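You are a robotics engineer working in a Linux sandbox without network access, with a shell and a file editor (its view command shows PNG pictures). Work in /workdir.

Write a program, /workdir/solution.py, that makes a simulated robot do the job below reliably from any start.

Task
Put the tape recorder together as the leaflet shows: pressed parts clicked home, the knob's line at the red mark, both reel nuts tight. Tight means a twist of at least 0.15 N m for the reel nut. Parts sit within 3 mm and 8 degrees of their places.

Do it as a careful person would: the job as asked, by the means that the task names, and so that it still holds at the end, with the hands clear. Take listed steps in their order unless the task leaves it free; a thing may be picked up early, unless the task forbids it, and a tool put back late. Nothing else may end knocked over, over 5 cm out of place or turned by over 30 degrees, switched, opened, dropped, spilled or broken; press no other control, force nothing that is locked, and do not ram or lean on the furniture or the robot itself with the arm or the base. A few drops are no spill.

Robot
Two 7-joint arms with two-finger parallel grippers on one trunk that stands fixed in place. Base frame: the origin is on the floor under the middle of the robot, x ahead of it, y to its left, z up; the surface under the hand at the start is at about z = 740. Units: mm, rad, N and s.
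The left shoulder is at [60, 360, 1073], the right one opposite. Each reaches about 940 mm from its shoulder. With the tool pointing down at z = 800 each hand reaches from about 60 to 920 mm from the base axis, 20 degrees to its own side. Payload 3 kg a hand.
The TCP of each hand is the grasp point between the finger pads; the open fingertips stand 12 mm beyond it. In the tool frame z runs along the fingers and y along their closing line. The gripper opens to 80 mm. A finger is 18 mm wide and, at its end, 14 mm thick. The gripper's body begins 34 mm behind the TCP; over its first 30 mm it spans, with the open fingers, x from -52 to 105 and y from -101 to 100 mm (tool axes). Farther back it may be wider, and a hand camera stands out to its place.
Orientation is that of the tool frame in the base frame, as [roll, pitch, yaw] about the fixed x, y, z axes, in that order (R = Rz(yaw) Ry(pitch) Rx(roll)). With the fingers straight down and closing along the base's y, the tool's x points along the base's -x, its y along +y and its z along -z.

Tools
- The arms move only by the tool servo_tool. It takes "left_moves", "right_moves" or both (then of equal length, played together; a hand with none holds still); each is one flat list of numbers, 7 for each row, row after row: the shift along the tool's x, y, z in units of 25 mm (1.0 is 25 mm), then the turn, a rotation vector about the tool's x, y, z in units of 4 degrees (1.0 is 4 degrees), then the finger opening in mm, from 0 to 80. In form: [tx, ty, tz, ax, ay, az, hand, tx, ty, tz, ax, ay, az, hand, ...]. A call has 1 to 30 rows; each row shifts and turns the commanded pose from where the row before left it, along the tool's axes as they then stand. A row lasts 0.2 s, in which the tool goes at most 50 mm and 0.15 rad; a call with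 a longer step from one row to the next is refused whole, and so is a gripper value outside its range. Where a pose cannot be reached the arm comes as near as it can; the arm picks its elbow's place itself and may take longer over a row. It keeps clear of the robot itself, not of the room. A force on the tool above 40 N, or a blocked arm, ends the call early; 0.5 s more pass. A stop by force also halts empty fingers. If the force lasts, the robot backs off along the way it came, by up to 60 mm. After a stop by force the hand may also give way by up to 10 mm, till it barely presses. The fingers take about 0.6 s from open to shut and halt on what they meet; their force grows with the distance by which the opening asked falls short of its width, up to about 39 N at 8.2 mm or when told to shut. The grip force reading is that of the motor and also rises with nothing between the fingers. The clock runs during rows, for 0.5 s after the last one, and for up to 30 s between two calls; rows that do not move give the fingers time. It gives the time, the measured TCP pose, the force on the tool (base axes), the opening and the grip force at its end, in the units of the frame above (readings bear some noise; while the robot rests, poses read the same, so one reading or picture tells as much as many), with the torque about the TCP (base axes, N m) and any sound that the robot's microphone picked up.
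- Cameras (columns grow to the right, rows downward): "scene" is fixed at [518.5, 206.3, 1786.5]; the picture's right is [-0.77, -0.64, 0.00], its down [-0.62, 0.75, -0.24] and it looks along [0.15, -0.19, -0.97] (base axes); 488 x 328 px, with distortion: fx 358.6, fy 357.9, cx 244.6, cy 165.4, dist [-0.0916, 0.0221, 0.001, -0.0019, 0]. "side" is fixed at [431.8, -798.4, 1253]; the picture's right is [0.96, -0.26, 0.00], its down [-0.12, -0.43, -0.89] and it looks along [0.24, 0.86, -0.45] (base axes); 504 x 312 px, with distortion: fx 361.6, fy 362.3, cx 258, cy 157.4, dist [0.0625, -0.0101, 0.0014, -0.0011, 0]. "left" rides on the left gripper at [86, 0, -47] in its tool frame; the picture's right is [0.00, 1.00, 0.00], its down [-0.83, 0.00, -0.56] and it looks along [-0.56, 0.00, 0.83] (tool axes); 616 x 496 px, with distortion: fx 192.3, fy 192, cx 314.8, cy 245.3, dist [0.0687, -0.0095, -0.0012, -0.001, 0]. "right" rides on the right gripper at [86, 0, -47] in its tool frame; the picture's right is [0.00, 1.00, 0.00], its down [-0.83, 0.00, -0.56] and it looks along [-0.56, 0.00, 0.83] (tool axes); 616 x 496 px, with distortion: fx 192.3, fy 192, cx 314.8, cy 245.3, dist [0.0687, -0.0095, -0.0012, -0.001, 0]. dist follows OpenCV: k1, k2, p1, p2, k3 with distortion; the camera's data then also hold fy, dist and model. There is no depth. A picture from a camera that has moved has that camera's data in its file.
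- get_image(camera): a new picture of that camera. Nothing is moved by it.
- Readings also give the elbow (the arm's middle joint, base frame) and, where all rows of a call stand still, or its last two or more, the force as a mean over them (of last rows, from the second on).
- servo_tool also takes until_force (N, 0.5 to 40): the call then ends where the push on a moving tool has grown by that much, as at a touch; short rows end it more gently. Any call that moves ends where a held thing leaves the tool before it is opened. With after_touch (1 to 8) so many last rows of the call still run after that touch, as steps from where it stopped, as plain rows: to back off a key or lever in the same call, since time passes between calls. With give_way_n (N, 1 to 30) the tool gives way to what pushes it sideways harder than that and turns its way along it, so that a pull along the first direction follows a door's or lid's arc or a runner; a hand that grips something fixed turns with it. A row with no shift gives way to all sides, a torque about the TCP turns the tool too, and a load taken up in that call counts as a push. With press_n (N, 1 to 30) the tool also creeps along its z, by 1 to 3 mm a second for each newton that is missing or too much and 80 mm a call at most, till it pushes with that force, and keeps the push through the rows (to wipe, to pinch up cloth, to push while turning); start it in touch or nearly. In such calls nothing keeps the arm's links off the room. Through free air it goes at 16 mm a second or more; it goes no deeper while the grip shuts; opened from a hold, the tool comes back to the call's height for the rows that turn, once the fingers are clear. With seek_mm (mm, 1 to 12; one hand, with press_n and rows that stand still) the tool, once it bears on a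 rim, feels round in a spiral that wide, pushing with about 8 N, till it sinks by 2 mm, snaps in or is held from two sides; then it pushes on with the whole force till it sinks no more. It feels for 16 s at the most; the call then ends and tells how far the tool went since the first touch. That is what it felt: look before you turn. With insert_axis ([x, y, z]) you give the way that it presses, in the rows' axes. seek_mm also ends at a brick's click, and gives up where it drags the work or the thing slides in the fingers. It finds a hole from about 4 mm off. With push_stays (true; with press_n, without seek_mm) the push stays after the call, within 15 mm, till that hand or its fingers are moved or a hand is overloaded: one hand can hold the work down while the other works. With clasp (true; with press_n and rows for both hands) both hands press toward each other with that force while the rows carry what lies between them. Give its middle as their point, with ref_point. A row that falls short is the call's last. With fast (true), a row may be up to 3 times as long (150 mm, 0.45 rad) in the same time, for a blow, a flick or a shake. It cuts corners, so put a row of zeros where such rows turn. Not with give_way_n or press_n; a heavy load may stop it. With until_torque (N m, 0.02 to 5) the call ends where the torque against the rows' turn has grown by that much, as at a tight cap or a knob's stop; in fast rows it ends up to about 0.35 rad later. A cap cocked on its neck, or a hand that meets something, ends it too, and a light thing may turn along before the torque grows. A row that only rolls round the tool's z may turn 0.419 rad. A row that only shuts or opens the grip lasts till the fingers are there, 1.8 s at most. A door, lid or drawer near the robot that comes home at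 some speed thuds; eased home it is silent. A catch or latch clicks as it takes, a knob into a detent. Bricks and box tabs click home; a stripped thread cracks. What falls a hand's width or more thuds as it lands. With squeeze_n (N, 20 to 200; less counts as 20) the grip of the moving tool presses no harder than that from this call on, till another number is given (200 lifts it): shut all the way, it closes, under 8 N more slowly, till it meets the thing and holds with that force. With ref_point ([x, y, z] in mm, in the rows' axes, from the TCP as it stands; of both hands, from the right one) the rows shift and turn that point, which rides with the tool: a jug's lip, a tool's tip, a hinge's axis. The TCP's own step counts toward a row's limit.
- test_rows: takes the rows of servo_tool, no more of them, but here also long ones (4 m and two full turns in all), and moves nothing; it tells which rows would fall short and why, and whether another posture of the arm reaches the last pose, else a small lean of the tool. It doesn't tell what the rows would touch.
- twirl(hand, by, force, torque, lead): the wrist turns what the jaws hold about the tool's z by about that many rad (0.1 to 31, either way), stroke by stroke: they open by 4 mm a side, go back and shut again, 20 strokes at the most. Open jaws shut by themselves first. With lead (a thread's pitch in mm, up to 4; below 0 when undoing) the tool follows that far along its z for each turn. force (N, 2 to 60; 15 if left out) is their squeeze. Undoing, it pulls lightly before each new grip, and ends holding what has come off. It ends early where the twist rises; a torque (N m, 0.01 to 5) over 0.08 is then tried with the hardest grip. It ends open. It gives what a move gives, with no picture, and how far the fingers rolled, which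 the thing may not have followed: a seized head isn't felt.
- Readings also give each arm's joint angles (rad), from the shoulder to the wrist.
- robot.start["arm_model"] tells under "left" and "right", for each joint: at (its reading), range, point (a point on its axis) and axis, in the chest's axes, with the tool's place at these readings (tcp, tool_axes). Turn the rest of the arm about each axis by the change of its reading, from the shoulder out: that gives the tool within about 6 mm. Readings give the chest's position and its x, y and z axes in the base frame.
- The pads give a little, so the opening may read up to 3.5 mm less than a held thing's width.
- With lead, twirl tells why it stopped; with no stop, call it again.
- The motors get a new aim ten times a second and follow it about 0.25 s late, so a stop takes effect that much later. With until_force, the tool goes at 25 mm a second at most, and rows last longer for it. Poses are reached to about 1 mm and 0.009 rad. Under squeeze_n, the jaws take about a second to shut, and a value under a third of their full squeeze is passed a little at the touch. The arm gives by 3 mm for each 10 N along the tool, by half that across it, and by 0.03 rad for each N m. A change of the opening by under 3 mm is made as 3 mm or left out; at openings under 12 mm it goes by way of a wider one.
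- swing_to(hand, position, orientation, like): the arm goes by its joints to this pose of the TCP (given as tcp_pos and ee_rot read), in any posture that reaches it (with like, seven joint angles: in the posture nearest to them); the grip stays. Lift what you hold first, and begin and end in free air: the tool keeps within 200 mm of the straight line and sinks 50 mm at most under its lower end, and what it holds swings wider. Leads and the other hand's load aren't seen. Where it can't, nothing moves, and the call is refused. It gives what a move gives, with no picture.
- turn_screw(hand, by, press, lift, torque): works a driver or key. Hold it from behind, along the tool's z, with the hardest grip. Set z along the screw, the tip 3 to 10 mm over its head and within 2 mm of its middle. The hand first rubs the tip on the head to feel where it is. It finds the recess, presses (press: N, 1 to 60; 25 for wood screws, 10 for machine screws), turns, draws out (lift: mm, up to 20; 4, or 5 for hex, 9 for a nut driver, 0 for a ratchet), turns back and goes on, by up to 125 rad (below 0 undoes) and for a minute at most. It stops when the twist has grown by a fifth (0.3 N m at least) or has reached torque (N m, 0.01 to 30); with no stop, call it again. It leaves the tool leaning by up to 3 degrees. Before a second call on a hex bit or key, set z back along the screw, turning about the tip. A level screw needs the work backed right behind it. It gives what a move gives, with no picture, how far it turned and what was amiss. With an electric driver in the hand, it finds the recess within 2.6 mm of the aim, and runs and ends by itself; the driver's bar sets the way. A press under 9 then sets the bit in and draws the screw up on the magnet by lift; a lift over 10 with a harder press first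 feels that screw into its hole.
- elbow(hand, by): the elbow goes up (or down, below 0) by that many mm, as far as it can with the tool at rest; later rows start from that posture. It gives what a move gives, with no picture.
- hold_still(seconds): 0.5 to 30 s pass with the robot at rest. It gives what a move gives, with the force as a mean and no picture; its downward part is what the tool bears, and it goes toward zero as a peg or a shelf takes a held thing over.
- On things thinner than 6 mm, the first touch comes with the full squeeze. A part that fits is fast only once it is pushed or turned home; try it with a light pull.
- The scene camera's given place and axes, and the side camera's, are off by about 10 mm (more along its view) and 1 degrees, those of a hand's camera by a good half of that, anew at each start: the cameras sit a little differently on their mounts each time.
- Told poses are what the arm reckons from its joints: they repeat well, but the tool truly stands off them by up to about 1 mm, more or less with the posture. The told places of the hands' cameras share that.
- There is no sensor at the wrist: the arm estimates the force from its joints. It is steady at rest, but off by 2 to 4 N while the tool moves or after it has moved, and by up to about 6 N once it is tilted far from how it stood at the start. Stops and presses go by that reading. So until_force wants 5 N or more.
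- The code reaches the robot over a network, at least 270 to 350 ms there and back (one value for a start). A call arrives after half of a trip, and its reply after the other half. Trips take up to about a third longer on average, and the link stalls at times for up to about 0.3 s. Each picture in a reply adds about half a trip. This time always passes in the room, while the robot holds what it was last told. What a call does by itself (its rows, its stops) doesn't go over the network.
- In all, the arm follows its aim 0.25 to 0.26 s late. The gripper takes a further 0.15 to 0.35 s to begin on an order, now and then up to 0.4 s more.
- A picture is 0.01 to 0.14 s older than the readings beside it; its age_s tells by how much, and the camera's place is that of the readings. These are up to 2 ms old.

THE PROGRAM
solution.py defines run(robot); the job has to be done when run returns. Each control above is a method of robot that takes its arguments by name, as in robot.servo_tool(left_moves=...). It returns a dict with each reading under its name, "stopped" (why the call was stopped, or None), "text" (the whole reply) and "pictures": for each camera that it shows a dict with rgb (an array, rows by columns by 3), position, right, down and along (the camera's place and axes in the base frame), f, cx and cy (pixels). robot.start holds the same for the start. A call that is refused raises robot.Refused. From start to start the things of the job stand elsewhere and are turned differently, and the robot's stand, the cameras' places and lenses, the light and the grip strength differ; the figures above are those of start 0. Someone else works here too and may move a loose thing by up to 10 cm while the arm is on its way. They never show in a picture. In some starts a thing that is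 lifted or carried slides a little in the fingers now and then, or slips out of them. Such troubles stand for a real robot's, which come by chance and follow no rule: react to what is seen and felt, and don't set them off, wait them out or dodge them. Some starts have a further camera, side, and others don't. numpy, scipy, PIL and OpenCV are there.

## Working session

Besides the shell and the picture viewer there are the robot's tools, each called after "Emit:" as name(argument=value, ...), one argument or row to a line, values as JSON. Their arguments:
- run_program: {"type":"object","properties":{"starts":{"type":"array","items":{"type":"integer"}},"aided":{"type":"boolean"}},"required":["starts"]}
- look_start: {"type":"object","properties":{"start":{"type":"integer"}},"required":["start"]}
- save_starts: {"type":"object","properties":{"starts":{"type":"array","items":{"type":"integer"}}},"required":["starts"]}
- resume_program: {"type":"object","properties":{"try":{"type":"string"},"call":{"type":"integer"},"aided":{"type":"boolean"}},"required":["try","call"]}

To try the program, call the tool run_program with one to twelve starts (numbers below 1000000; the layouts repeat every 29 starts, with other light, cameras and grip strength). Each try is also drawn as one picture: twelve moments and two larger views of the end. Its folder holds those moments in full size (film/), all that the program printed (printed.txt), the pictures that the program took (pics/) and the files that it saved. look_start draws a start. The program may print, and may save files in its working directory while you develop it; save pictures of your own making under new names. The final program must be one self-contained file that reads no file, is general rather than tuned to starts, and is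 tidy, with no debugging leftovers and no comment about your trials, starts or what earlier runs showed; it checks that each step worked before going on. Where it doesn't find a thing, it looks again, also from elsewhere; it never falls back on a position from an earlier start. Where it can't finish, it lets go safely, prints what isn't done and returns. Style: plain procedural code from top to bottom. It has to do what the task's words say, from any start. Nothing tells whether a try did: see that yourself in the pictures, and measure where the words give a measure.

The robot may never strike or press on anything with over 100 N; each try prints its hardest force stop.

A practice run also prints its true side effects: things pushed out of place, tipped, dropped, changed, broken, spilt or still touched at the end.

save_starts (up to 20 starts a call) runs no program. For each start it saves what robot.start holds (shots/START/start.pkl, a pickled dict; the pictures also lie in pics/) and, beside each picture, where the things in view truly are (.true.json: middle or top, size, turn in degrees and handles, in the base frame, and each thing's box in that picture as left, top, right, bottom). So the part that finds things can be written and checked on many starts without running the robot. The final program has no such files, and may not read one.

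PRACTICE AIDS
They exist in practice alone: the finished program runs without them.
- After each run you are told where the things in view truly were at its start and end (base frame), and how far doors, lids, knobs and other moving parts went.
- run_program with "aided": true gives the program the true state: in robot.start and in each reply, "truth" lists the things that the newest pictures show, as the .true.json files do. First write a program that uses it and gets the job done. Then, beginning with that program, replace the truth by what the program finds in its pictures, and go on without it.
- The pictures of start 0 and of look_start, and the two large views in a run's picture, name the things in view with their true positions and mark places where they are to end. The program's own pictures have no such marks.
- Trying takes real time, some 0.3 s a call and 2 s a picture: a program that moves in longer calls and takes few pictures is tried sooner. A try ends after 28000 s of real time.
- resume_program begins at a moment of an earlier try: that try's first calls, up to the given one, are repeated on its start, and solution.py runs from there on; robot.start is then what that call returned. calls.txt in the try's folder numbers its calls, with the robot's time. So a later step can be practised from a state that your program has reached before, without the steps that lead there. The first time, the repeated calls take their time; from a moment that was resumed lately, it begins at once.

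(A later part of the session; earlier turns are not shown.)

```bash
cd /workdir; sed -n 1,330p src/f_job.py
```

```text
# ---------------------------------------------------------------- the job

SURVEY = ((620, 230, 960, 0), (690, 175, 945, 65), (750, 230, 950, 0), (750, 200, 940, -60), (720, 135, 930, -115), (690, 230, 940, -170))
SECOND_SURVEY = ((660, 160, 990, 30), (680, 320, 950, 0), (790, 300, 950, -30), (770, 180, 980, -90), (640, 260, 960, -150))
NUT_LEAD = 1.25
NUT_TORQUE = 0.22  # N m


def leaflet():
    """The steps in their order: where a part goes, its heading against u, the height of its seat and of what it slides onto."""
    def site(kind, uv, seat, entry, turn=0, click=False):
        return dict(kind=kind, uv=uv, seat=DECK_Z + seat, entry=DECK_Z + entry, turn=turn, click=click)

    return [site('head block', BLOCK_SITE, 0, 8.5, click=True),
            site('speed knob', KNOB_SHAFT, 1.5, 12, turn=90, click=True),
            site('head cover', COVER_SITE, 0, 19, click=True),
            site('pinch roller', PINCH_POST, 0, 22),
            *(site('guide roller', post, 0, 22) for post in GUIDE_POSTS),
            *(site('roller cap', post, 14.3, 22, click=True) for post in (PINCH_POST, *GUIDE_POSTS)),
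            *(site('reel platter', spindle, 0, 32) for spindle in SPINDLES),
            site('full reel', SPINDLES[0], 10, 32, turn=90),
            site('empty reel', SPINDLES[1], 10, 32, turn=90),
            *(site('reel nut', spindle, 21.5, 32) for spindle in SPINDLES)]


def deck_goal():
    """Where the deck has to stand for the arms to reach all its sites from straight above."""
    goal = np.array([max(S['edge'] + 160, 680), S['deck'][1], wrap(90, S['deck'][2], 180)])
    sites = np.array([site['uv'] for site in S['sites']])
    while goal[0] > S['edge'] + 125 and np.min([np.linalg.norm(from_deck(goal, sites) - SHOULDER[h][:2], axis=1) for h in HANDS], 0).max() > 775:
        goal[0] -= 5
    return goal


def in_lane(part, goal):
    radius = KINDS[part['kind']][2] / 2
    swept = min(deck_gap(S['deck'] + share * (goal - S['deck']), part['pose'][:2]) for share in np.linspace(0.1, 1, 10))
    return swept < radius + 8 or part['kind'] not in REELS and deck_gap(goal, part['pose'][:2]) < 56


def give_sites():
    """Pairs like parts and like sites from left to right."""
    for kind in KINDS:
        parts = sorted((p for p in S['parts'] if p['kind'] == kind), key=lambda p: p['pose'][1])
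        sites = sorted((s for s in S['sites'] if s['kind'] == kind), key=lambda s: from_deck(S['deck'], s['uv'])[1])
        for part, site in zip(parts, sites):
            part['site'], site['part'] = site, part


def look_round(stations, middle_y):
    """Both hands take pictures from mirrored stations (x, y from the middle, z, yaw)."""
    views = {hand: [] for hand in HANDS}
    for x, y, z, yaw in stations:
        goals = {hand: (within_reach(hand, (x, middle_y + SIDE[hand] * y, z), 0, 0, 5), SIDE[hand] * yaw, 0) for hand in HANDS}
        if not travel_both(goals, 80):
            raise RuntimeError('the arms were stopped while looking round')
        for hand in HANDS:
            views[hand].append(look(hand))
    return views


def find_deck():
    """Finds the deck, and from it the true seat and the colour cast of each hand's camera."""
    start = S['robot'].start
    rough = search_deck([make_view(c, p, start) for c, p in start['pictures'].items() if c != 'side'])
    if rough is None:
        rough = search_deck(sum(look_round([(700, 200, 1100, 0), (700, 200, 1100, -60)], 0).values(), []))
    if rough is None:
        raise RuntimeError('the deck is not in sight')
    for stations in (SURVEY, SECOND_SURVEY):
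        views = look_round(stations, rough[1])
        guesses = {hand: search_deck(views[hand]) for hand in HANDS}
        if any(guess is None for guess in guesses.values()):
            continue
        fits = {hand: calibrate(hand, [(views[hand], guesses[hand])], (18, 8, 3, 2)) for hand in HANDS}
        left, right = (fits[hand][0][0] for hand in HANDS)
        if max(error for _, error in fits.values()) < 0.5 and np.linalg.norm(left[:2] - right[:2]) < 6:
            S['deck'] = face_deck(views['left'] + views['right'], left)
            S['survey'] = {hand: (views[hand], fits[hand][0][0]) for hand in HANDS}
            for hand in HANDS:
                balance_white(hand, *S['survey'][hand])
            return views['left'] + views['right']
    raise RuntimeError('the deck could not be measured')


def find_parts(views):
    for attempt in range(2):
        S['parts'], y = [], S['deck'][1]
        for kind, (number, *_) in KINDS.items():
            found = find_kind(kind, views, (480, y - 440), (1000, y + 440), S['parts'], number)
            S['parts'] += [dict(kind=kind, pose=pose, floor=TABLE_Z, lean=0) for score, pose in found if score > 0.3]
            note('found', kind, [(round(s, 2), p.round(1)) for s, p in found])
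        if len(S['parts']) == len(S['sites']):
            return views
        if attempt == 0:
            views = views + sum(look_round(SECOND_SURVEY, y).values(), [])
    raise RuntimeError('not all parts were found')


def confirm(part, view):
    """Refines a part's pose if a close view shows it about where it is thought to be."""
    kind, pose, floor = part['kind'], part['pose'], part['floor']
    seen, support = fit_outline(kind, [view], pose, floor, (6, 3, 2), part['lean'])
    keyed = support > 0.55 and kind in PERIOD and not part['lean']
    turn = wrap(read_heading(kind, [view], seen, floor) - pose[2], 0, PERIOD[kind]) if keyed else 0
    note('confirm', kind, round(support, 2), (seen - pose)[:2].round(1), round(turn, 1), truth_error(part, np.r_[seen[:2], pose[2] + turn]))
    if support < 0.55 or kind in REELS and abs(turn) > 9:
        return False
    part['pose'] = np.r_[seen[:2], pose[2] + (0 if kind in REELS else turn)]  # a reel's spokes are read better from above
    return True


def look_over(hand, xy, yaw, z=900):
    """A picture with the camera about over a place, as far as the arm reaches."""
    yaw = middle_yaw(hand, xy) + np.clip(wrap(yaw - middle_yaw(hand, xy)), -140, 140)
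    travel(hand, within_reach(hand, at_height(xy + 50 * heading(yaw), z), yaw, 0, 3), yaw, 0, 80)
    return look(hand)


def nearer_hand(xy):
    return min(HANDS, key=lambda hand: np.linalg.norm(xy - SHOULDER[hand][:2]))


def look_close(part, xy, floor, yaws, beyond=50):
    """A picture of a place from as low as there is room for, with one of these yaws and the TCP so far beyond the place."""
    points, first = obstacles(xy, [part]), nearer_hand(xy)
    for hand in (first, HANDS[first == 'left']):
        for z in np.arange(floor + 55, 925, 15):
            for yaw in yaws:
                place = at_height(xy + beyond * heading(yaw), z)
                rating = rate_pose(hand, points, place, yaw, 0, 80)
                if rating and rating[1] > 15 and travel(hand, place, rating[0], 0, 80):
                    return look(hand)
    return look_over(first, xy, yaws[0])


def places_near(part, views, span):
    """The likeliest places of a part within a span of its last one, best first, as (score, rough pose, floor)."""
    others = [p for p in S['parts'] if p is not part]
    low, high = (np.clip(part['pose'][:2] + by, (S['edge'], -650), (1020, 650)) for by in (-span, span))
    places = [(*place, floor) for floor in {TABLE_Z, DECK_Z, part['site']['seat']}
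              for place in likely_places(part['kind'], views, low, high, others, floor, 2)]
    return sorted(places, key=lambda place: -place[0])[:4]


def examine(part, rough, floor):
    """Looks closely at a place; if the part is there, takes down how it stands."""
    kind, xy = part['kind'], rough[:2]
    middle = middle_yaw(nearer_hand(xy), xy)
    if kind in REELS:
        views = [look_over(nearer_hand(xy), xy, middle + turn, floor + 130) for turn in (60, -60)]
    else:
        views = [look_close(part, xy, floor, middle + side * np.array([60, 90, 120])) for side in (1, -1)]
    doubt = 0.06 * part.get('misfits', 0)  # a part that would not go on its site is less likely to be upright
    support, pose, lean = max(read_stances(kind, views, rough, floor), key=lambda stance: stance[0] - doubt * (stance[2] == 0))
    note('examined', kind, round(support, 2), pose, floor, lean, truth_error(part, pose))
    if support < 0.55:
        return False
    if lean == 90 and kind in HOLLOW:
        view = look_close(part, pose[:2], floor, pose[2] + np.array([90, -90]), -10)
        lean = 90 if turned(view['told'][:2] - pose[:2], -pose[2])[1] > 0 else -90
        lean *= 1 if underside_shows(kind, [view], pose, floor, lean) else -1
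    part.update(pose=pose, floor=floor, lean=lean, unmoved=np.linalg.norm(pose[:2] - part['pose'][:2]) < 3)
    return True


def find_again(part):
    """Looks for a part that is no longer where it was: round that place first, then all over the table and the deck."""
    xy = part['pose'][:2]
    hand = nearer_hand(xy)
    views = [look_over(hand, xy, middle_yaw(hand, xy) + turn, 930) for turn in (60, -60)]
    for span in (220, 700):
        if span > 220:
            views += sum(look_round(SECOND_SURVEY, S['deck'][1]).values(), [])
        places = places_near(part, views, span)
        note('places', part['kind'], [(round(s, 2), p.round(), f) for s, p, f in places])
        if any(examine(part, rough, floor) for _, rough, floor in places):
            return
    raise RuntimeError(f"the {part['kind']} is lost")


def is_held(hold):
    return grip_width(hold['hand']) > 3


def back_out(hold, by=30):
    hand = hold['hand']
    ease_off(hand)
    set_grip(hand, hold['opening'])
    S['held'] = None
    go(hand, S['aim'][hand]['place'] + [0, 0, by], step=12)
    correct_aim(hand, 0.3)


def grasp(part, hold):
    """Comes down on a part from just above it and shuts the fingers; tells whether they hold it."""
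    hand = hold['hand']
    place = at_height(part['pose'][:2] + turned(hold['offset'], part['pose'][2]), hold['place'][2])
    go(hand, place + [0, 0, 26], wrap(part['pose'][2] + hold['turn'] + hold['skew'], S['aim'][hand]['yaw']))
    if lower(hand, place[2] + 1.5, 10):
        settle(hand, place[:2])
        lower(hand, place[2] + S['aim'][hand]['place'][2] - tcp(hand)[2], 10)
    if tcp(hand)[2] < place[2] + 2.5:
        width = set_grip(hand, 0)
        if is_held(hold) and abs(width - hold['width']) < (6 if hold['skew'] else 3.2):
            hold.update(rise=tcp(hand)[2] - part['floor'], start=part['pose'][:2], start_yaw=S['aim'][hand]['yaw'], floor=part['floor'])
            S['held'] = part, hold
            note('took', part['kind'], 'miss', (tcp(hand) - place).round(1), 'w', grip_width(hand))
            return True
    note('pick failed', part['kind'], tcp(hand), grip_width(hand))
    part.setdefault('failed', []).append((hand, hold['yaw']))
    back_out(hold)
    return False


def pick_up(part, hold):
    """Takes a part as planned, after a last look; tells whether it is in the hand."""
    hand, planned = hold['hand'], part['pose'].copy()
    if not travel(hand, hold['place'] + [0, 0, 28], hold['yaw'], hold['pitch'], hold['opening']):
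        part.setdefault('failed', []).append((hand, hold['yaw']))
        return False
    unmoved = part.pop('unmoved', False)  # found at the same place from above: a poor close view needn't stop the pick
    if not confirm(part, look(hand)) and not unmoved:
        find_again(part)
        return False
    turn = part['pose'][2] - planned[2]
    if part['kind'] == 'speed knob' and not part['lean']:
        hold['turn'], hold['end_yaw'], turn = hold['turn'] - turn, hold['end_yaw'] - turn, 0
    if np.linalg.norm(part['pose'][:2] - planned[:2]) > 5 or abs(turn) > 6 or abs(hold['end_yaw'] - middle_yaw(hand, hold['end'])) > 160:
        return False
    return grasp(part, hold)


def still_held(part, hold):
    """Whether the part is still in the hand; one that has slipped out is looked for."""
    hand = hold['hand']
    if is_held(hold):
        return True
    note('LOST', part['kind'], tcp(hand), grip_width(hand), S['now']['stopped'])
    S['held'] = None
    correct_aim(hand, 1)
    part['pose'] = np.r_[tcp(hand)[:2] - turned(hold['offset'], S['aim'][hand]['yaw'] - hold['turn']), 0]
    find_again(part)
    return False


def carry(part, hold, xy, yaw, pitch, bottom):
    """Brings the held part over a place; tells whether it is still in the hand there."""
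    hand = hold['hand']
    place = at_height(xy + turned(hold['offset'], yaw - hold['turn']), bottom + hold['rise'])
    height = max(carry_height(part, hold, place, yaw, pitch), place[2])
    for _ in range(2):
        if travel(hand, place, yaw, pitch, height=height, step=36) or not is_held(hold):
            return still_held(part, hold)
        height += 30
    raise RuntimeError(f"the arm was stopped with the {part['kind']} in the hand")


def bottom_of(hold):
    return tcp(hold['hand'])[2] - hold['rise']


def put_down(part, hold, xy, yaw, pitch, floor=TABLE_Z):
    hand, tips = hold['hand'], pitch != hold['pitch']
    if tips:
        hold['rise'] = grip_rise(pitch)
    if not carry(part, hold, xy, yaw, pitch, floor + (18 if tips else 10)):
        return
    lower(hand, floor + hold['rise'] - 0.3, 6, 2)
    if bottom_of(hold) > floor + 2 and not pitch:
        press(hand, 6)
    part.update(pose=np.r_[xy, yaw - hold['turn']], floor=floor)
    note('put', part['kind'], round(bottom_of(hold) - floor, 1))
    back_out(hold)
    if part['lean'] or not confirm(part, look(hand)):
        find_again(part)


def put_back():
    """Sets down what the hand holds at the place that it was taken from."""
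    part, hold = S['held']
    hand = hold['hand']
    ease_off(hand)
    go(hand, S['aim'][hand]['place'] + [0, 0, 24], step=4)
    correct_aim(hand, 1)
    put_down(part, hold, hold['start'], hold['start_yaw'], hold['pitch'], hold['floor'])


def shift(part, decks):
    """Moves a part to a free spot from which it can be mounted, or tips a fallen one towards upright."""
    hold = part['lean'] and plan_righting(part, decks) or plan_shift(part, part['site'], decks)
    if not hold:
        raise RuntimeError(f"there is no room to take or to put down the {part['kind']}")
    note('shift', part['kind'], hold['hand'], part['pose'].round(), part['lean'], hold['end'], 'yaw', round(hold['yaw']), round(hold['end_yaw']), hold['pitch'], hold['end_pitch'], round(hold['room']))
    if pick_up(part, hold):
        put_down(part, hold, hold['end'], hold['end_yaw'], hold['end_pitch'])


def clear_lane(goal):
    for _ in range(40):
        lane = [part for part in S['parts'] if part['floor'] == TABLE_Z and in_lane(part, goal)]
        if lane:
            shift(max(lane, key=lambda part: KINDS[part['kind']][2]), [S['deck'], goal])
            continue
        views = sum(look_round([(640, 170, 930, 0)], S['deck'][1]).values(), [])
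        near = [p for p in S['parts'] if p['floor'] == TABLE_Z and p['pose'][0] < goal[0] + 20 and deck_gap(goal, p['pose'][:2]) < 130]
        for part in near:
            if not any(score > 0.3 for score, _ in find_kind(part['kind'], views, part['pose'][:2] - 6, part['pose'][:2] + 6, [])):
                note('lane check', part['kind'])
                find_again(part)
        if not any(in_lane(part, goal) for part in near):
            return
    raise RuntimeError('the table in front of the deck could not be cleared')


def deck_stands(view, deck):
    """Whether the plate's edges that the view should show are where they should be."""
    edges = plate_edges(view, deck, 8)
    off = np.abs(edge_errors(view, edges, deck, None) / edges[:, 5]) > 2
    note('deck check', [(int((edges[:, 3] == axis).sum()), int(off[edges[:, 3] == axis].sum())) for axis in (0, 1)])
    return len(edges) > 15 and all(np.sum(off[edges[:, 3] == axis] - 0.7) < 5 for axis in (0, 1))


def follow_deck(views, guess):
    """Measures the deck where it is thought to be, or else looks for it anew; the parts on it go along."""
    deck = fit_deck(views, guess, (24, 12, 5, 2))
    if deck is None or not all(deck_stands(view, deck) for view in views):
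        views = sum(look_round(SURVEY[:3], guess[1]).values(), [])
```

```bash
cd /workdir; sed -n 330,600p src/f_job.py; cat dev/trace.py dev/x_nut.py dev/x_drop.py
```

```text
        views = sum(look_round(SURVEY[:3], guess[1]).values(), [])
        rough = search_deck(views)
        deck = None if rough is None else fit_deck(views, np.r_[rough[:2], wrap(rough[2], guess[2], 180)], (12, 5, 2))
    if deck is None:
        raise RuntimeError('the deck is lost')
    for part in S['parts']:
        if part['floor'] > TABLE_Z:
            part['pose'] = np.r_[from_deck(deck, to_deck(S['deck'], part['pose'][:2])), part['pose'][2] + deck[2] - S['deck'][2]]
    S['deck'] = deck


def pull_deck(end):
    """Both hands take the deck by its two nearer posts, ease its weight and draw it to a nearby pose."""
    deck, goals = S['deck'], {}
    posts = np.array(GUIDE_POSTS if heading(deck[2] + 90)[0] > 0 else SPINDLES[::-1], float)
    for hand, xy in zip(HANDS, from_deck(deck, posts)):
        yaw, place = -60 * SIDE[hand], at_height(xy, DECK_Z + 17)
        pitch = next((p for p in (0, 10, 18, 26, 34) if spare_reach(hand, place, tool_axes(yaw, p)) > 0), None)
        if pitch is None:
            raise RuntimeError('the deck is out of reach')
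        goals[hand] = (place + [0, 0, 34], yaw, pitch)
    travel_both(goals, 26)
    down = all(deck_stands(look(hand), deck) for hand in HANDS)
    down = down and play({hand: rows_to(hand, goals[hand][0] - [0, 0, 34], step=5) for hand in HANDS}, until_force=10)
    if down:
        play({hand: rows_to(hand, S['aim'][hand]['place'], grip=0) + still_rows(hand, 7) for hand in HANDS})
    if down and all(3 < grip_width(hand) < 10 for hand in HANDS):
        count = int(np.linalg.norm(end[:2] - deck[:2]) / 4) + 2
        play({hand: rows_to(hand, S['aim'][hand]['place'] + [0, 0, 4], count=2)
              + rows_to(hand, S['aim'][hand]['place'] + at_height(from_deck(end, uv) - from_deck(deck, uv), 0), count=count)
              + rows_to(hand, S['aim'][hand]['place'] - [0, 0, 4], count=2) for hand, uv in zip(HANDS, posts)})
        moved = np.mean([tcp(hand)[:2] - goals[hand][0][:2] for hand in HANDS], 0)
        deck = deck + (end - deck) * np.linalg.norm(moved) / np.linalg.norm(end[:2] - deck[:2])
    play({hand: rows_to(hand, S['aim'][hand]['place'], grip=26) + still_rows(hand, 5) for hand in HANDS})
    play({hand: rows_to(hand, at_height(S['aim'][hand]['place'][:2], 930), step=20) + still_rows(hand) for hand in HANDS})
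    for hand in HANDS:
        correct_aim(hand, 0.3)
    follow_deck([look(hand) for hand in HANDS], deck)
    note('pulled', deck.round(1), S['deck'])


def bring_deck_near():
    for _ in range(8):
        goal = deck_goal()
        way = S['deck'][0] - goal[0]
        if way < 8:
            return
        clear_lane(goal)
        pull_deck(S['deck'] + (goal - S['deck']) / np.ceil(way / 105))
    raise RuntimeError('the deck could not be drawn near enough')


def measure_deck():
    """Each hand measures the deck from where it will work, since the two arms reckon places a little differently."""
    for hand in HANDS:
        xy = S['deck'][:2] + [-30, 30 * SIDE[hand]]
        views = [look_over(hand, xy, middle_yaw(hand, xy) + turn, 915) for turn in (135, 45, -45, -135)]
        follow_deck(views, S['deck'])
        poses, error = calibrate(hand, [(views, S['deck']), S['survey'][hand]], (6, 3, 2))
        note('deck', hand, poses[0].round(2), round(error, 2), S['mount'][hand].round(2))
        if error > 0.5:
            raise RuntimeError('the deck could not be measured')
        S['decks'][hand] = poses[0]
    S['deck'] = (S['decks']['left'] + S['decks']['right']) / 2


def aim_at_site(site, hold):
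    """Brings the held part right over its site."""
    hand, deck = hold['hand'], S['decks'][hold['hand']]
    angle = hold['end_heading'] + deck[2] - S['deck'][2]
    place = at_height(from_deck(deck, site['uv']) + turned(hold['offset'], angle), site['entry'] + 4 + hold['rise'])
    go(hand, at_height(place[:2], S['aim'][hand]['place'][2]), wrap(angle + hold['turn'], S['aim'][hand]['yaw']))
    go(hand, place, step=4, until_force=12)
    settle(hand, place[:2])
    note('aimed', site['kind'], (tcp(hand) - place).round(1))


def slide_on(site, hold):
    """Lowers the part onto its site, feels for the hole if it bears on a rim, and presses it home if it clicks."""
    hand, seat = hold['hand'], site['seat']
    low = seat + (4.5 if site['click'] else 7)
    lower(hand, seat - 2 + hold['rise'], 6, 1.5)
    note('touch', site['kind'], round(bottom_of(hold) - seat, 1), S['now'][hand + '_force'])
    clicked = 'snap' in S['now']['text']
    if bottom_of(hold) > seat + 2:
        clicked |= press(hand, 8)
    if bottom_of(hold) > low and not clicked and is_held(hold):
        clicked = press(hand, 9, seek_mm=5)
    for force in (14, 20, 26, 30, 30) if site['click'] else ():
        if not clicked and is_held(hold) and (bottom_of(hold) < low or force < 25):
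            clicked = press(hand, force)
    note('pressed', site['kind'], round(bottom_of(hold) - seat, 1), clicked)
    return is_held(hold) and (clicked if site['click'] else bottom_of(hold) < low)


def thread_reel(site, hold):
    """A reel held by its rim tips over under a push, so it feels for its spindle with light touches, most likely places first."""
    hand = hold['hand']
    middle, z = tcp(hand)[:2], S['aim'][hand]['place'][2]
    offsets = 1.7 * grid((-2, -2), (2, 2), 1).reshape(-1, 2) @ [[1, 0], [0.5, 0.87]]
    for offset in sorted(offsets, key=lambda o: np.hypot(*(o * [1, 1.4])))[:19]:
        xy = middle + turned(offset, S['aim'][hand]['yaw'])
        go(hand, at_height(xy, z))
        settle(hand, xy)
        lower(hand, site['seat'] - 1 + hold['rise'], 6, 1.5)
        note('peck', offset, round(site['entry'] - bottom_of(hold), 1))
        if bottom_of(hold) < site['entry'] - 7 or not is_held(hold):
            lower(hand, site['seat'] - 1 + hold['rise'], 6, 1.5)
            return is_held(hold)
        go(hand, at_height(S['aim'][hand]['place'][:2], z), step=4)
    return False


def screw_on(site, hold):
    """Sets the nut on its spindle and turns it down till it is tight; tells whether it is."""
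    hand = hold['hand']
    lower(hand, site['seat'] + hold['rise'], 6, 1.5)
    note('touch', site['kind'], round(bottom_of(hold) - site['seat'], 1), S['now'][hand + '_force'])
    if bottom_of(hold) > site['entry'] - 1.5:
        press(hand, 6)
    if bottom_of(hold) > site['entry'] - 1.5:
        press(hand, 9, seek_mm=5)
        ease_off(hand)
    if bottom_of(hold) > site['entry'] - 1.5 or not is_held(hold):
        return False
    S['held'], rolled, place = None, 0, tcp(hand)
    while rolled < 60:
        S['now'] = S['robot'].twirl(hand=hand, by=15, force=15, torque=nut_torque(), lead=NUT_LEAD)
        trace({hand: []}, {})
        correct_aim(hand, 1)
        S['aim'][hand]['grip'] = grip_width(hand)
        rolled += max(S['now']['fingers rolled'], 3)
        note('twirl', round(bottom_of(hold) - site['seat'], 1), rolled)
        if 'rose to the torque' in S['now']['text']:
            nut_test(hand, site)
            return rolled > 25
        go(hand, at_height(place[:2], max(place[2] - NUT_LEAD * rolled / (2 * np.pi), site['seat'] + GRIP_RISE + 1)))
    nut_test(hand, site)
    return False


def true_up(site, hold):
    """Turns the knob or a reel on its shaft till it points as the leaflet shows; tells whether it does."""
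    part, hand = site['part'], hold['hand']
    for _ in range(4):
        if part['kind'] in REELS:
            view = look_over(hand, part['pose'][:2], S['aim'][hand]['yaw'], 940)
            part['pose'][2] = wrap(spoke_heading(part['kind'], [view], part['pose'][:2], part['floor']), hold['end_heading'], 120)
        error = wrap(part['pose'][2] - hold['end_heading'])
        note('true up', part['kind'], round(error, 1), truth_error(part, part['pose']))
        if abs(error) < 3.5:
            return True
        hold.update(best_take(part, [hand]) or {})
        travel(hand, hold['place'] + [0, 0, 28], hold['yaw'], 0, hold['opening'])
        if grasp(part, hold):
            yaws, z = S['aim'][hand]['yaw'] - np.linspace(0, error, 2 + int(abs(error) / 3))[1:], S['aim'][hand]['place'][2]
            play({hand: sum((rows_to(hand, at_height(hold['end'] + turned(hold['offset'], yaw - hold['turn']), z), yaw) for yaw in yaws), [])})
            part['pose'][2] -= error
            back_out(hold, 36)
        if part['kind'] not in REELS:
            confirm(part, look(hand))
    return False


def is_seated(site, hand):
    """Whether a close view, or else two from above, show the part on its site."""
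    part, xy = site['part'], site['part']['pose'][:2]
    for attempt in range(2):
        views = [look_over(hand, xy, middle_yaw(hand, xy) + turn, 930) for turn in (60, -60)] if attempt else [look(hand)]
        pose, support = fit_outline(part['kind'], views, part['pose'], site['seat'])
        note('seated', part['kind'], round(support, 2), pose[:2] - xy, truth_error(part, pose))
        if support > 0.55 and np.linalg.norm(pose[:2] - xy) < 3:
            return True
    return False


def mount(site):
    """One try at a step of the leaflet; tells whether the part is now on its site."""
    part, kind = site['part'], site['kind']
    site['over'] = [p for p in S['parts'] if p['floor'] > TABLE_Z and p['kind'] == 'head block' and kind == 'head cover']
    hold = None if part['lean'] else plan_mount(part, site)
    if hold is None:
        shift(part, [S['deck']])
        return False
    hand = hold['hand']
    note('mount', kind, hand, part['pose'].round(), 'yaw', round(hold['yaw']), round(hold['end_yaw']), round(hold['room']))
    if not (pick_up(part, hold) and carry(part, hold, hold['end'], hold['end_yaw'], 0, site['entry'] + 14)):
        return False
    done = deck_stands(look(hand), S['decks'][hand])
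    in_hand(part, hold)
    if done:
        aim_at_site(site, hold)
        done = is_held(hold) and (screw_on if kind == 'reel nut' else thread_reel if kind in REELS else slide_on)(site, hold)
    if not done:
        if S['held'] is None:
            raise RuntimeError(f'the {kind} did not get tight')
        if still_held(part, hold):
            put_back()
            part['misfits'] = part.get('misfits', 0) + 1
            find_again(part)
            measure_deck()
        return False
    part.update(pose=np.r_[hold['end'], hold['end_heading']], floor=site['seat'])
    back_out(hold, 36)
    if not (site['click'] or kind == 'reel nut' or is_seated(site, hand)):
        find_again(part)
        return False
    if kind == 'speed knob':
        confirm(part, look(hand))
    if kind in ('speed knob', *REELS) and not true_up(site, hold):
        raise RuntimeError(f'the {kind} could not be turned to its mark')
    return True


def assemble():
    for site in S['sites']:
        if not site.get('done'):
            keep()
            site['done'] = any(mount(site) for _ in range(10))
        if not site['done']:
            raise RuntimeError(f"the {site['kind']} could not be mounted")


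def withdraw():
    """Lets go of what is still held, back at its place or else right below the hand, and draws both arms back."""
    for step in ('put back', 'let go', *HANDS):
        try:
            if step == 'put back' and S['held']:
                put_back()
            elif step == 'let go' and S['held']:
                hold = S['held'][1]
                lower(hold['hand'], TABLE_Z + hold['rise'], 6)
                back_out(hold)
            elif step in HANDS:
                rest(step)
        except (RuntimeError, S['robot'].Refused) as trouble:
            print('While withdrawing:', trouble)


def run(robot):
    begin(robot)
    S['sites'] = leaflet()
    try:
        map_room(find_parts(find_deck()))
        give_sites()
        keep()
        bring_deck_near()
        measure_deck()
        assemble()
    except (RuntimeError, robot.Refused) as trouble:
        note('STOPPED', trouble)
        print('Stopped:', trouble)
    withdraw()
    missing = [site['kind'] for site in S['sites'] if not site.get('done')]
    print('Not done: ' + ', '.join(missing) if missing else 'The tape recorder is put together.')


# ---- development only
import pickle, time
T0 = time.time()
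LOG = open('log.txt', 'w'); np.set_printoptions(precision=2, suppress=True, linewidth=200)
def note(*a):
    print('%.0f' % S['now']['time'], *a, file=LOG, flush=True)
def trace(rows, options):
    r = S['now']; S['calls'] = S.get('calls', 0) + 1
    extra = [l for l in r['text'].split('\n') if not l.startswith(('time', 'left_', 'right_', 'chest', 'left joints', 'right joints', 'stops so', 'truth'))]
    print('   .', r['time'], options or '', *['%s p%s F%s w%s' % (h[0], r[h + '_tcp_pos'], r[h + '_force'], r[h + '_grip_width']) for h in rows], *extra, file=LOG, flush=True)
def look(hand):
    r = S['robot'].get_image(camera=hand); S['truth'] = r.get('truth'); S['npic'] = S.get('npic', 0) + 1
    v = make_view(hand, r['pictures'][hand], S['now'])
    with open('views.pkl', 'ab') as f:
        pickle.dump(dict(t=S['now']['time'], camera=hand, now={k: x for k, x in S['now'].items() if k.startswith(hand)}, truth=S['truth'], mount=dict(S['mount']), white=dict(S['white']), deck=S.get('deck'), decks=dict(S['decks'])), f)
    return v
def snapshot(hand):
    look(hand)
def truth_error(part, pose):
    ts = [t for t in S.get('truth') or [] if t['name'] == part['kind']]
    if not ts: return ''
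    t = min(ts, key=lambda t: np.hypot(*(pose[:2] - t['centre'][:2]))); k = part['kind']
    c = np.array(t['centre'][:2]) + (4.5 * heading(t['yaw'] + 90) if k == 'head block' else 0)
    a = wrap(pose[2] - t['yaw'] - (90 if k in ('speed knob', *REELS) else 0), 0, 120 if k in REELS else 180 if k == 'head cover' else 360) if k in PERIOD else 0
    return 'TRUTH err %s %.1f tilt %s z %s' % ((pose[:2] - c).round(1), a, t['tilt'], t['centre'][2])
def in_hand(part, hold):
    h = hold['hand']; a = S['aim'][h]['yaw'] - hold['turn']
    note('in hand', part['kind'], truth_error(part, np.r_[tcp(h)[:2] - turned(hold['offset'], a), a]), 'expected z', round(bottom_of(hold) + (9 if part['kind'] == 'head block' else KINDS[part['kind']][4] / 2), 1))
def nut_test(hand, site):
    pass
def nut_torque():
    return NUT_TORQUE
def keep():
    S['kept'] = S.get('kept', 0) + 1; note('real', round(time.time() - T0), 'cpu', round(time.process_time()), 'calls', S.get('calls'), 'pics', S.get('npic'))
    pickle.dump({k: v for k, v in S.items() if k not in ('robot', 'now', 'truth', 'survey')}, open('state%d.pkl' % S['kept'], 'wb')); note('keep', S['kept'])
_run = run
def run(robot):
    try:
        _run(robot)
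    except Exception:
        import traceback; traceback.print_exc(file=LOG); LOG.flush(); print(traceback.format_exc()[-300:])
def true_of(kind, xy):
    return min([t for t in S['truth'] or [] if t['name'] == kind], key=lambda t: np.hypot(*(xy - t['centre'][:2])), default=None)
def nut_torque():
    return (0.22, 0.4)[S.get('nuts', 0) % 2]
def nut_test(hand, site):
    S['nuts'] = S.get('nuts', 0) + 1; xy = site['part']['pose'][:2] * 0 + tcp(hand)[:2]; robot = S['robot']
    def yaw():
        r = robot.get_image(camera=hand); S['truth'] = r.get('truth'); S['npic'] += 1
        with open('views.pkl', 'ab') as f: pickle.dump(dict(t=S['now']['time'], camera=hand, now={k: x for k, x in S['now'].items() if k.startswith(hand)}, truth=S['truth'], mount=dict(S['mount']), white=dict(S['white']), deck=S.get('deck'), decks=dict(S['decks'])), f)
        t = true_of('reel nut', xy); return t and (t['yaw'], t['centre'][2])
    def sweep(grip, name):
        out, ys = [], [yaw()]
        S['now'] = robot.servo_tool(**{hand + '_moves': ([0] * 6 + [grip]) * 6}, squeeze_n=200); y0 = S['now'][hand + '_ee_rot'][2]; tot = 0
        note('NUT', name, 'w', grip_width(hand), 'gf', S['now'][hand + '_grip_force'], 'z', tcp(hand)[2], 'yaw', round(np.degrees(y0), 1))
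        for i, d in enumerate([1] * 4 + [2] * 12):
            tot += d
            S['now'] = robot.servo_tool(**{hand + '_moves': [0, 0, 0, 0, 0, d / 4, grip]})
            out.append(S['now'][hand + '_ft_torque'][2])
            if 'heard' in S['now']['text'] or 'crack' in S['now']['text']: note('SOUND', S['now']['text'][-200:])
            if grip == 0 and i % 4 == 3: ys.append(yaw())
        note('NUT', name, 'T', np.array(out), 'mean', round(np.mean(out[4:]), 3), 'yaws', ys)
        S['now'] = robot.servo_tool(**{hand + '_moves': ([0] * 6 + [38]) * 6})
        S['now'] = robot.servo_tool(**{hand + '_moves': [0, 0, 0, 0, 0, -tot / 16, 38] * 4 + [0, 0, 0, 0, 0, -0.5, 38, 0, 0, 0, 0, 0, 0.5, 38]})
    sweep(38, 'open'); sweep(0, 'shut'); sweep(0, 'shut'); 
    correct_aim(hand, 1); S['aim'][hand]['grip'] = 38
RNG = np.random.default_rng(5)
def injecting():
    return S.get('inject')
_carry = carry
def carry(part, hold, xy, yaw, pitch, bottom):
    kind, hand = part['kind'], hold['hand']; n = part.get('drops', 0)
    to_site = bottom > DECK_Z + 15
    chance = 0 if not injecting() or kind in REELS or pitch or hold['pitch'] or n >= 1 + (kind == 'reel nut') else 1 if to_site and KINDS[kind][1] == 'plain' else 0.6 if to_site and hold['floor'] == TABLE_Z else 0.1
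    if RNG.random() >= chance:
        return _carry(part, hold, xy, yaw, pitch, bottom)
    part['drops'] = n + 1
    place = at_height(xy + turned(hold['offset'], yaw - hold['turn']), bottom + hold['rise'])
    if np.linalg.norm(S['aim'][HANDS[hand == 'left']]['place'] - rest_place(HANDS[hand == 'left'])) > 30: rest(HANDS[hand == 'left'])
    start = S['aim'][hand]['place'].copy(); y0 = S['aim'][hand]['yaw']; height = max(carry_height(part, hold, place, yaw, pitch), place[2])
    share = RNG.uniform(0.7, 0.92) if KINDS[kind][1] == 'plain' and to_site else RNG.uniform(0.2, 0.9)
    rows = travel_rows(hand, at_height(start[:2] + share * (place - start)[:2], height), y0 + share * (yaw - y0), 0, height=height, step=36)[:-1]
    for r in rows[-2:]: r[6] = hold['opening']
    S['aim'][hand]['grip'] = hold['opening']
    play({hand: rows + still_rows(hand, 2)}); set_grip(hand, 0); note('INJECTED', kind, tcp(hand), 'uv', to_deck(S['deck'], tcp(hand)[:2]).round())
    return still_held(part, hold)
_find_again = find_again
def find_again(part):
    kind, before = part['kind'], part['pose'][:2].copy(); ok = True
    try:
        _find_again(part)
    except RuntimeError:
        ok = False
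    def free(t): return t['name'] == kind and not any(p is not part and p['kind'] == kind and np.hypot(*(p['pose'][:2] - t['centre'][:2])) < 6 for p in S['parts'])
    ts = [t for t in S['truth'] or [] if free(t)]
    if not ts and not ok:
        for hand in HANDS:
            look_over(hand, np.array([680, 150 * SIDE[hand] + S['deck'][1]]), 0, 1000); ts += [t for t in S['truth'] or [] if free(t)]
    if not ts:
        note('ORACLE none', kind, ok)
        if not ok: raise RuntimeError('lost')
        return
    t = ts[0]; floor = t['foot_top_z'][0]; floor = TABLE_Z if floor < 745 else DECK_Z if abs(floor - DECK_Z) < 2 else floor
    good = ok and np.hypot(*(part['pose'][:2] - t['centre'][:2])) < (7 if kind == 'head block' else 4) and abs(part['floor'] - floor) < 3 and (abs(abs(part['lean']) - t['tilt']) < 25 or kind not in HOLLOW and t['tilt'] > 160 and part['lean'] == 0)
    note('ORACLE', 'good' if good else 'BAD', kind, 'truth', t['centre'], t['yaw'], t['tilt'], floor, 'mine', ok, part['pose'], part['lean'], part['floor'])
    if not good and injecting():
        rough = np.r_[t['centre'][:2], t['yaw']]; examine(part, rough, floor); lean = int(round(t['tilt'] / 90) * 90) % (360 if kind in HOLLOW else 180)
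        if abs(part['lean']) != lean or np.hypot(*(part['pose'][:2] - rough[:2])) > 6:
            part.update(pose=true_pose(t) if lean == 0 else rough, floor=floor, lean=lean)
        part['unmoved'] = True
    elif not ok: raise RuntimeError('lost')
def true_pose(t):
    k = t['name']; c = np.array(t['centre'][:2], float) + (4.5 * heading(t['yaw'] + 90) if k == 'head block' else 0)
    return np.r_[c, t['yaw'] + (90 if k in ('speed knob', *REELS) else 0)]
_screw = screw_on
def screw_on(site, hold):
    if not injecting(): return _screw(site, hold)
    lower(hold['hand'], site['seat'] + hold['rise'], 6, 1.5); return True
_give = give_sites
def give_sites():
    _give(); S['inject'] = S['deck'][1] > INJECT_OVER and heading(S['deck'][2] + 90)[0] > 0; note('inject', S['inject'], S['deck'])
def assemble():
    for site in S['sites']:
        keep()
        try:
            site['done'] = any(mount(site) for _ in range(10))
        except RuntimeError as e:
            note('SITE FAILED', site['kind'], e)
            if not injecting() or S['held']: raise
        if S['now']['time'] > 2100 and injecting(): return
INJECT_OVER = 60
```

```bash
cd /workdir; cat dev/v13.py; echo ------; cat dev/v11.py; echo -----; cat dev/off.py; echo ----; cat dev/lg.sh; ls runs
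```

```text
from off import *
G=source(*'abcdef'); S=G['S']; G['note']=lambda *a:None
d='/workdir/runs/023_start8'; R=run_views(G,d)
for t,st,kind in ((1047,9,'roller cap'),(1102,10,'roller cap'),(1483,15,'reel nut'),(1680,16,'reel nut'),(1866,16,'reel nut')):
    s=pickle.load(open(d+'/state%d.pkl'%st,'rb')); S.update(s); i=max(k for k,r in enumerate(R) if r['t']<t+0.6); V=[load_view(G,r) for r in R[i-1:i+1]]
    site=[x for x in S['sites'] if not x.get('done') and x['kind']==kind][-1 if t in(1680,1866) else 0]; part=site['part']; part['pose'][:2]=(V[0]['tcp'][:2]+V[1]['tcp'][:2])/2
    t0=time.time(); print(t,[(round(a,2),b[:2],c) for a,b,c in G['places_near'](part,V,220)],time.time()-t0)
    if t==1102:
        for p,lean in (([712.7,298.8,124.6],90),([620.8,-59.3,62],-90)):
            part.update(pose=np.array(p),lean=lean); t0=time.time(); h=G['plan_righting'](part,[S['deck']]) or G['plan_shift'](part,site,[S['deck']]); print(h,time.time()-t0)
------
from off import *
G=source(*'abce'); S=G['S']; notes=[]; G['note']=lambda *a:notes.append(a)
L=pickle.load(open('/workdir/dev/exam.pkl','rb'))
for e in pickle.load(open('/workdir/dev/tipped.pkl','rb')):
    L.append(dict(e,t=0,floor=740.,recs=e['recs'][:2],truth=dict(tilt=abs(e['lean']),centre=[*e['pose'][:2],0],yaw=e['yaw'])))
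for e in L:
    k=e['kind']; t=e['truth']
    if sys.argv[1:] and not any(a in k for a in sys.argv[1:]): continue
    V=[load_view(G,r) for r in e['recs']]; notes.clear(); rough=e['pose']+[3,-2,0]
    s,p,lean=max(G['read_stances'](k,V,rough,e['floor']),key=lambda x:x[0])
    sc=(G['likely_places'](k,V,rough[:2]-12,rough[:2]+12,[],e['floor'],1)+[(0,)])[0][0]
    st=notes[-1][2]; best={l:float(max(x for x,m in st if m==l)) for _,l in st}
    ok=t and abs(lean-(t['tilt'] if k in G['HOLLOW'] or t['tilt']<160 else 0))<20
    print('  ' if ok else 'XX' if t else '--',e['t'],k,t and t['tilt'],'m%.2f'%sc,best,*[n[3] for n in notes[:-1]],t and np.r_[p[:2]-t['centre'][:2],G['wrap'](p[2]-t['yaw'],0,180) if lean==90 else 0].round(1))
-----
import sys,glob,json,pickle,time,re
sys.path.insert(0,'/workdir/dev')
def source(*names):
    g={}
    exec(compile(''.join(open(f).read() for f in sorted(glob.glob('/workdir/src/[a-z]_*.py')) if not names or f.split('/')[-1][0] in names),'sol','exec'),g); return g
import numpy as np, cv2
from scipy.spatial.transform import Rotation
np.set_printoptions(precision=2,suppress=True,linewidth=200)
def picture(f):
    c=json.load(open(f[:-4]+'.json')); c['rgb']=cv2.imread(f)[:,:,::-1].copy(); return c
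def truth(n):
    th={}
    for f in glob.glob(f'/workdir/shots/{n%29}/pics/*.true.json'):
        for t in json.load(open(f))['things']: th[(t['name'],tuple(t['centre']))]=t
    return list(th.values())
def survey_set(G,d):
    S=G['S']; log=pickle.load(open(d+'/log.pkl','rb')); S['mount']={h:np.zeros(6) for h in G['HANDS']}; S['shift']={}
    V={}; st=pickle.load(open(f"/workdir/shots/{d.split('start')[-1]}/start.pkl",'rb'))
    for h in G['HANDS']:
        V[h]=[G['make_view'](h,picture(f),r) for f,r in zip(sorted(glob.glob(d+f'/pics/*_{h}.png')),[st]+[e['r1'] for e in log])]
    return V,truth(int(d.split('start')[-1]))
def calibrated(G,d):
    V,T=survey_set(G,d); mount,ds=pickle.load(open('/workdir/dev/cal017.pkl','rb'))[d]; G['S']['mount']=mount
    G['S']['cast']={h:np.zeros(3) for h in V}
    return V,T,ds
def calibrated(G,d):
    V,T=survey_set(G,d); mount,ds=pickle.load(open('/workdir/dev/cal017.pkl','rb'))[d]; S=G['S']; S['mount']=mount; S['white']={}
    for h in V: G['balance_white'](h,V[h],ds[h])
    S['deck']=G['face_deck'](V['left']+V['right'],(ds['left']+ds['right'])/2)
    return V,T,ds
def overlay(G,v,kind,pose,floor,half=40,z=4,reach=3,points=None):
    c=G['project'](v,np.r_[pose[:2],floor+8]); x0,y0=(c-half).astype(int)
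    im=np.clip(v['rgb'][:,:,::-1]/150,0,1.7)**0.7*170; im=cv2.warpAffine(im.astype(np.uint8),np.float32([[z,0,-x0*z],[0,z,-y0*z]]),(int(2*half*z),int(2*half*z)),flags=cv2.INTER_CUBIC)
    e=G['outline_edges'](v,G['hull_points'](kind,0) if points is None else points,pose,floor,G['KINDS'][kind][1],reach)
    if e:
        for p,q,s in zip(G['project'](v,G['placed'](e[0],pose,floor)),e[1],e[3]):
            cv2.circle(im,tuple(((p-[x0,y0])*z).round().astype(int)),1,(0,0,255),-1); cv2.circle(im,tuple(((q-[x0,y0])*z).round().astype(int)),1,(255,255,0) if s>.5 else (255,0,0),-1)
    return im
def sheet(ims,cols,f='/workdir/dev/m.png'):
    ims=list(ims)
    while len(ims)%cols: ims.append(ims[0]*0)
    cv2.imwrite(f,np.vstack([np.hstack(ims[i:i+cols]) for i in range(0,len(ims),cols)]))
def run_views(G,d):
    """views of a dev run, in order; each carries 'rec'"""
    recs=[]
    with open(d+'/views.pkl','rb') as f:
        while True:
            try: recs.append(pickle.load(f))
            except EOFError: break
    files=sorted([f for f in glob.glob(d+'/pics/*.png') if re.search(r'/(\d+)_(left|right)\.png$',f)],key=lambda f:int(f.split('/')[-1].split('_')[0]))
    files=files[len(files)-len(recs):]
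    for r,f in zip(recs,files):
        assert r['camera'] in f.split('/')[-1],(f,r['camera']); r['file']=f
    return recs
def load_view(G,r):
    S=G['S']; S['mount']=dict(r['mount']); S['white']=dict(r['white']); S['deck']=r['deck']; S['decks']=r['decks']
    return G['make_view'](r['camera'],picture(r['file']),r['now'])
def true_pose(G,t):
    k=t['name']; c=np.array(t['centre'][:2],float)+(4.5*G['heading'](t['yaw']+90) if k=='head block' else 0)
    return np.r_[c,t['yaw']+(90 if k in ('speed knob',*G['REELS']) else 0)]
----
#!/bin/sh
# usage: lg.sh run [from] [to] ; compact log
awk -v a=${2:-0} -v b=${3:-99999} '/^   \./{ if (/stopped|out of reach|heard/ && !/until_force|press_n/ && $2>=a && $2<=b) print; next} $1>=a && $1<=b' /workdir/runs/$1/log.txt | grep -v 'deck check\| real \| keep \| found \|underside\| aimed ' | sed 's/np.float[0-9]*//g; s/array//g; s/TRUTH err/E/; s/  */ /g' | cut -c1-${W:-150}
003_start0
004_start0
005_start0
006_start0
007_start0
008_start0
009_start0
010_start0
011_start0
012_start0
013_start0
014_start0
015_start0
016_start0
017_start1
017_start10
017_start19
017_start21
017_start22
017_start25
017_start26
017_start27
017_start3
017_start5
017_start7
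017_start8
018_start1
018_start3
019_start1
019_start3
020_start5
021_start5
022_start15
022_start17
022_start2
022_start22
023_start0
023_start10
023_start7
023_start8
```

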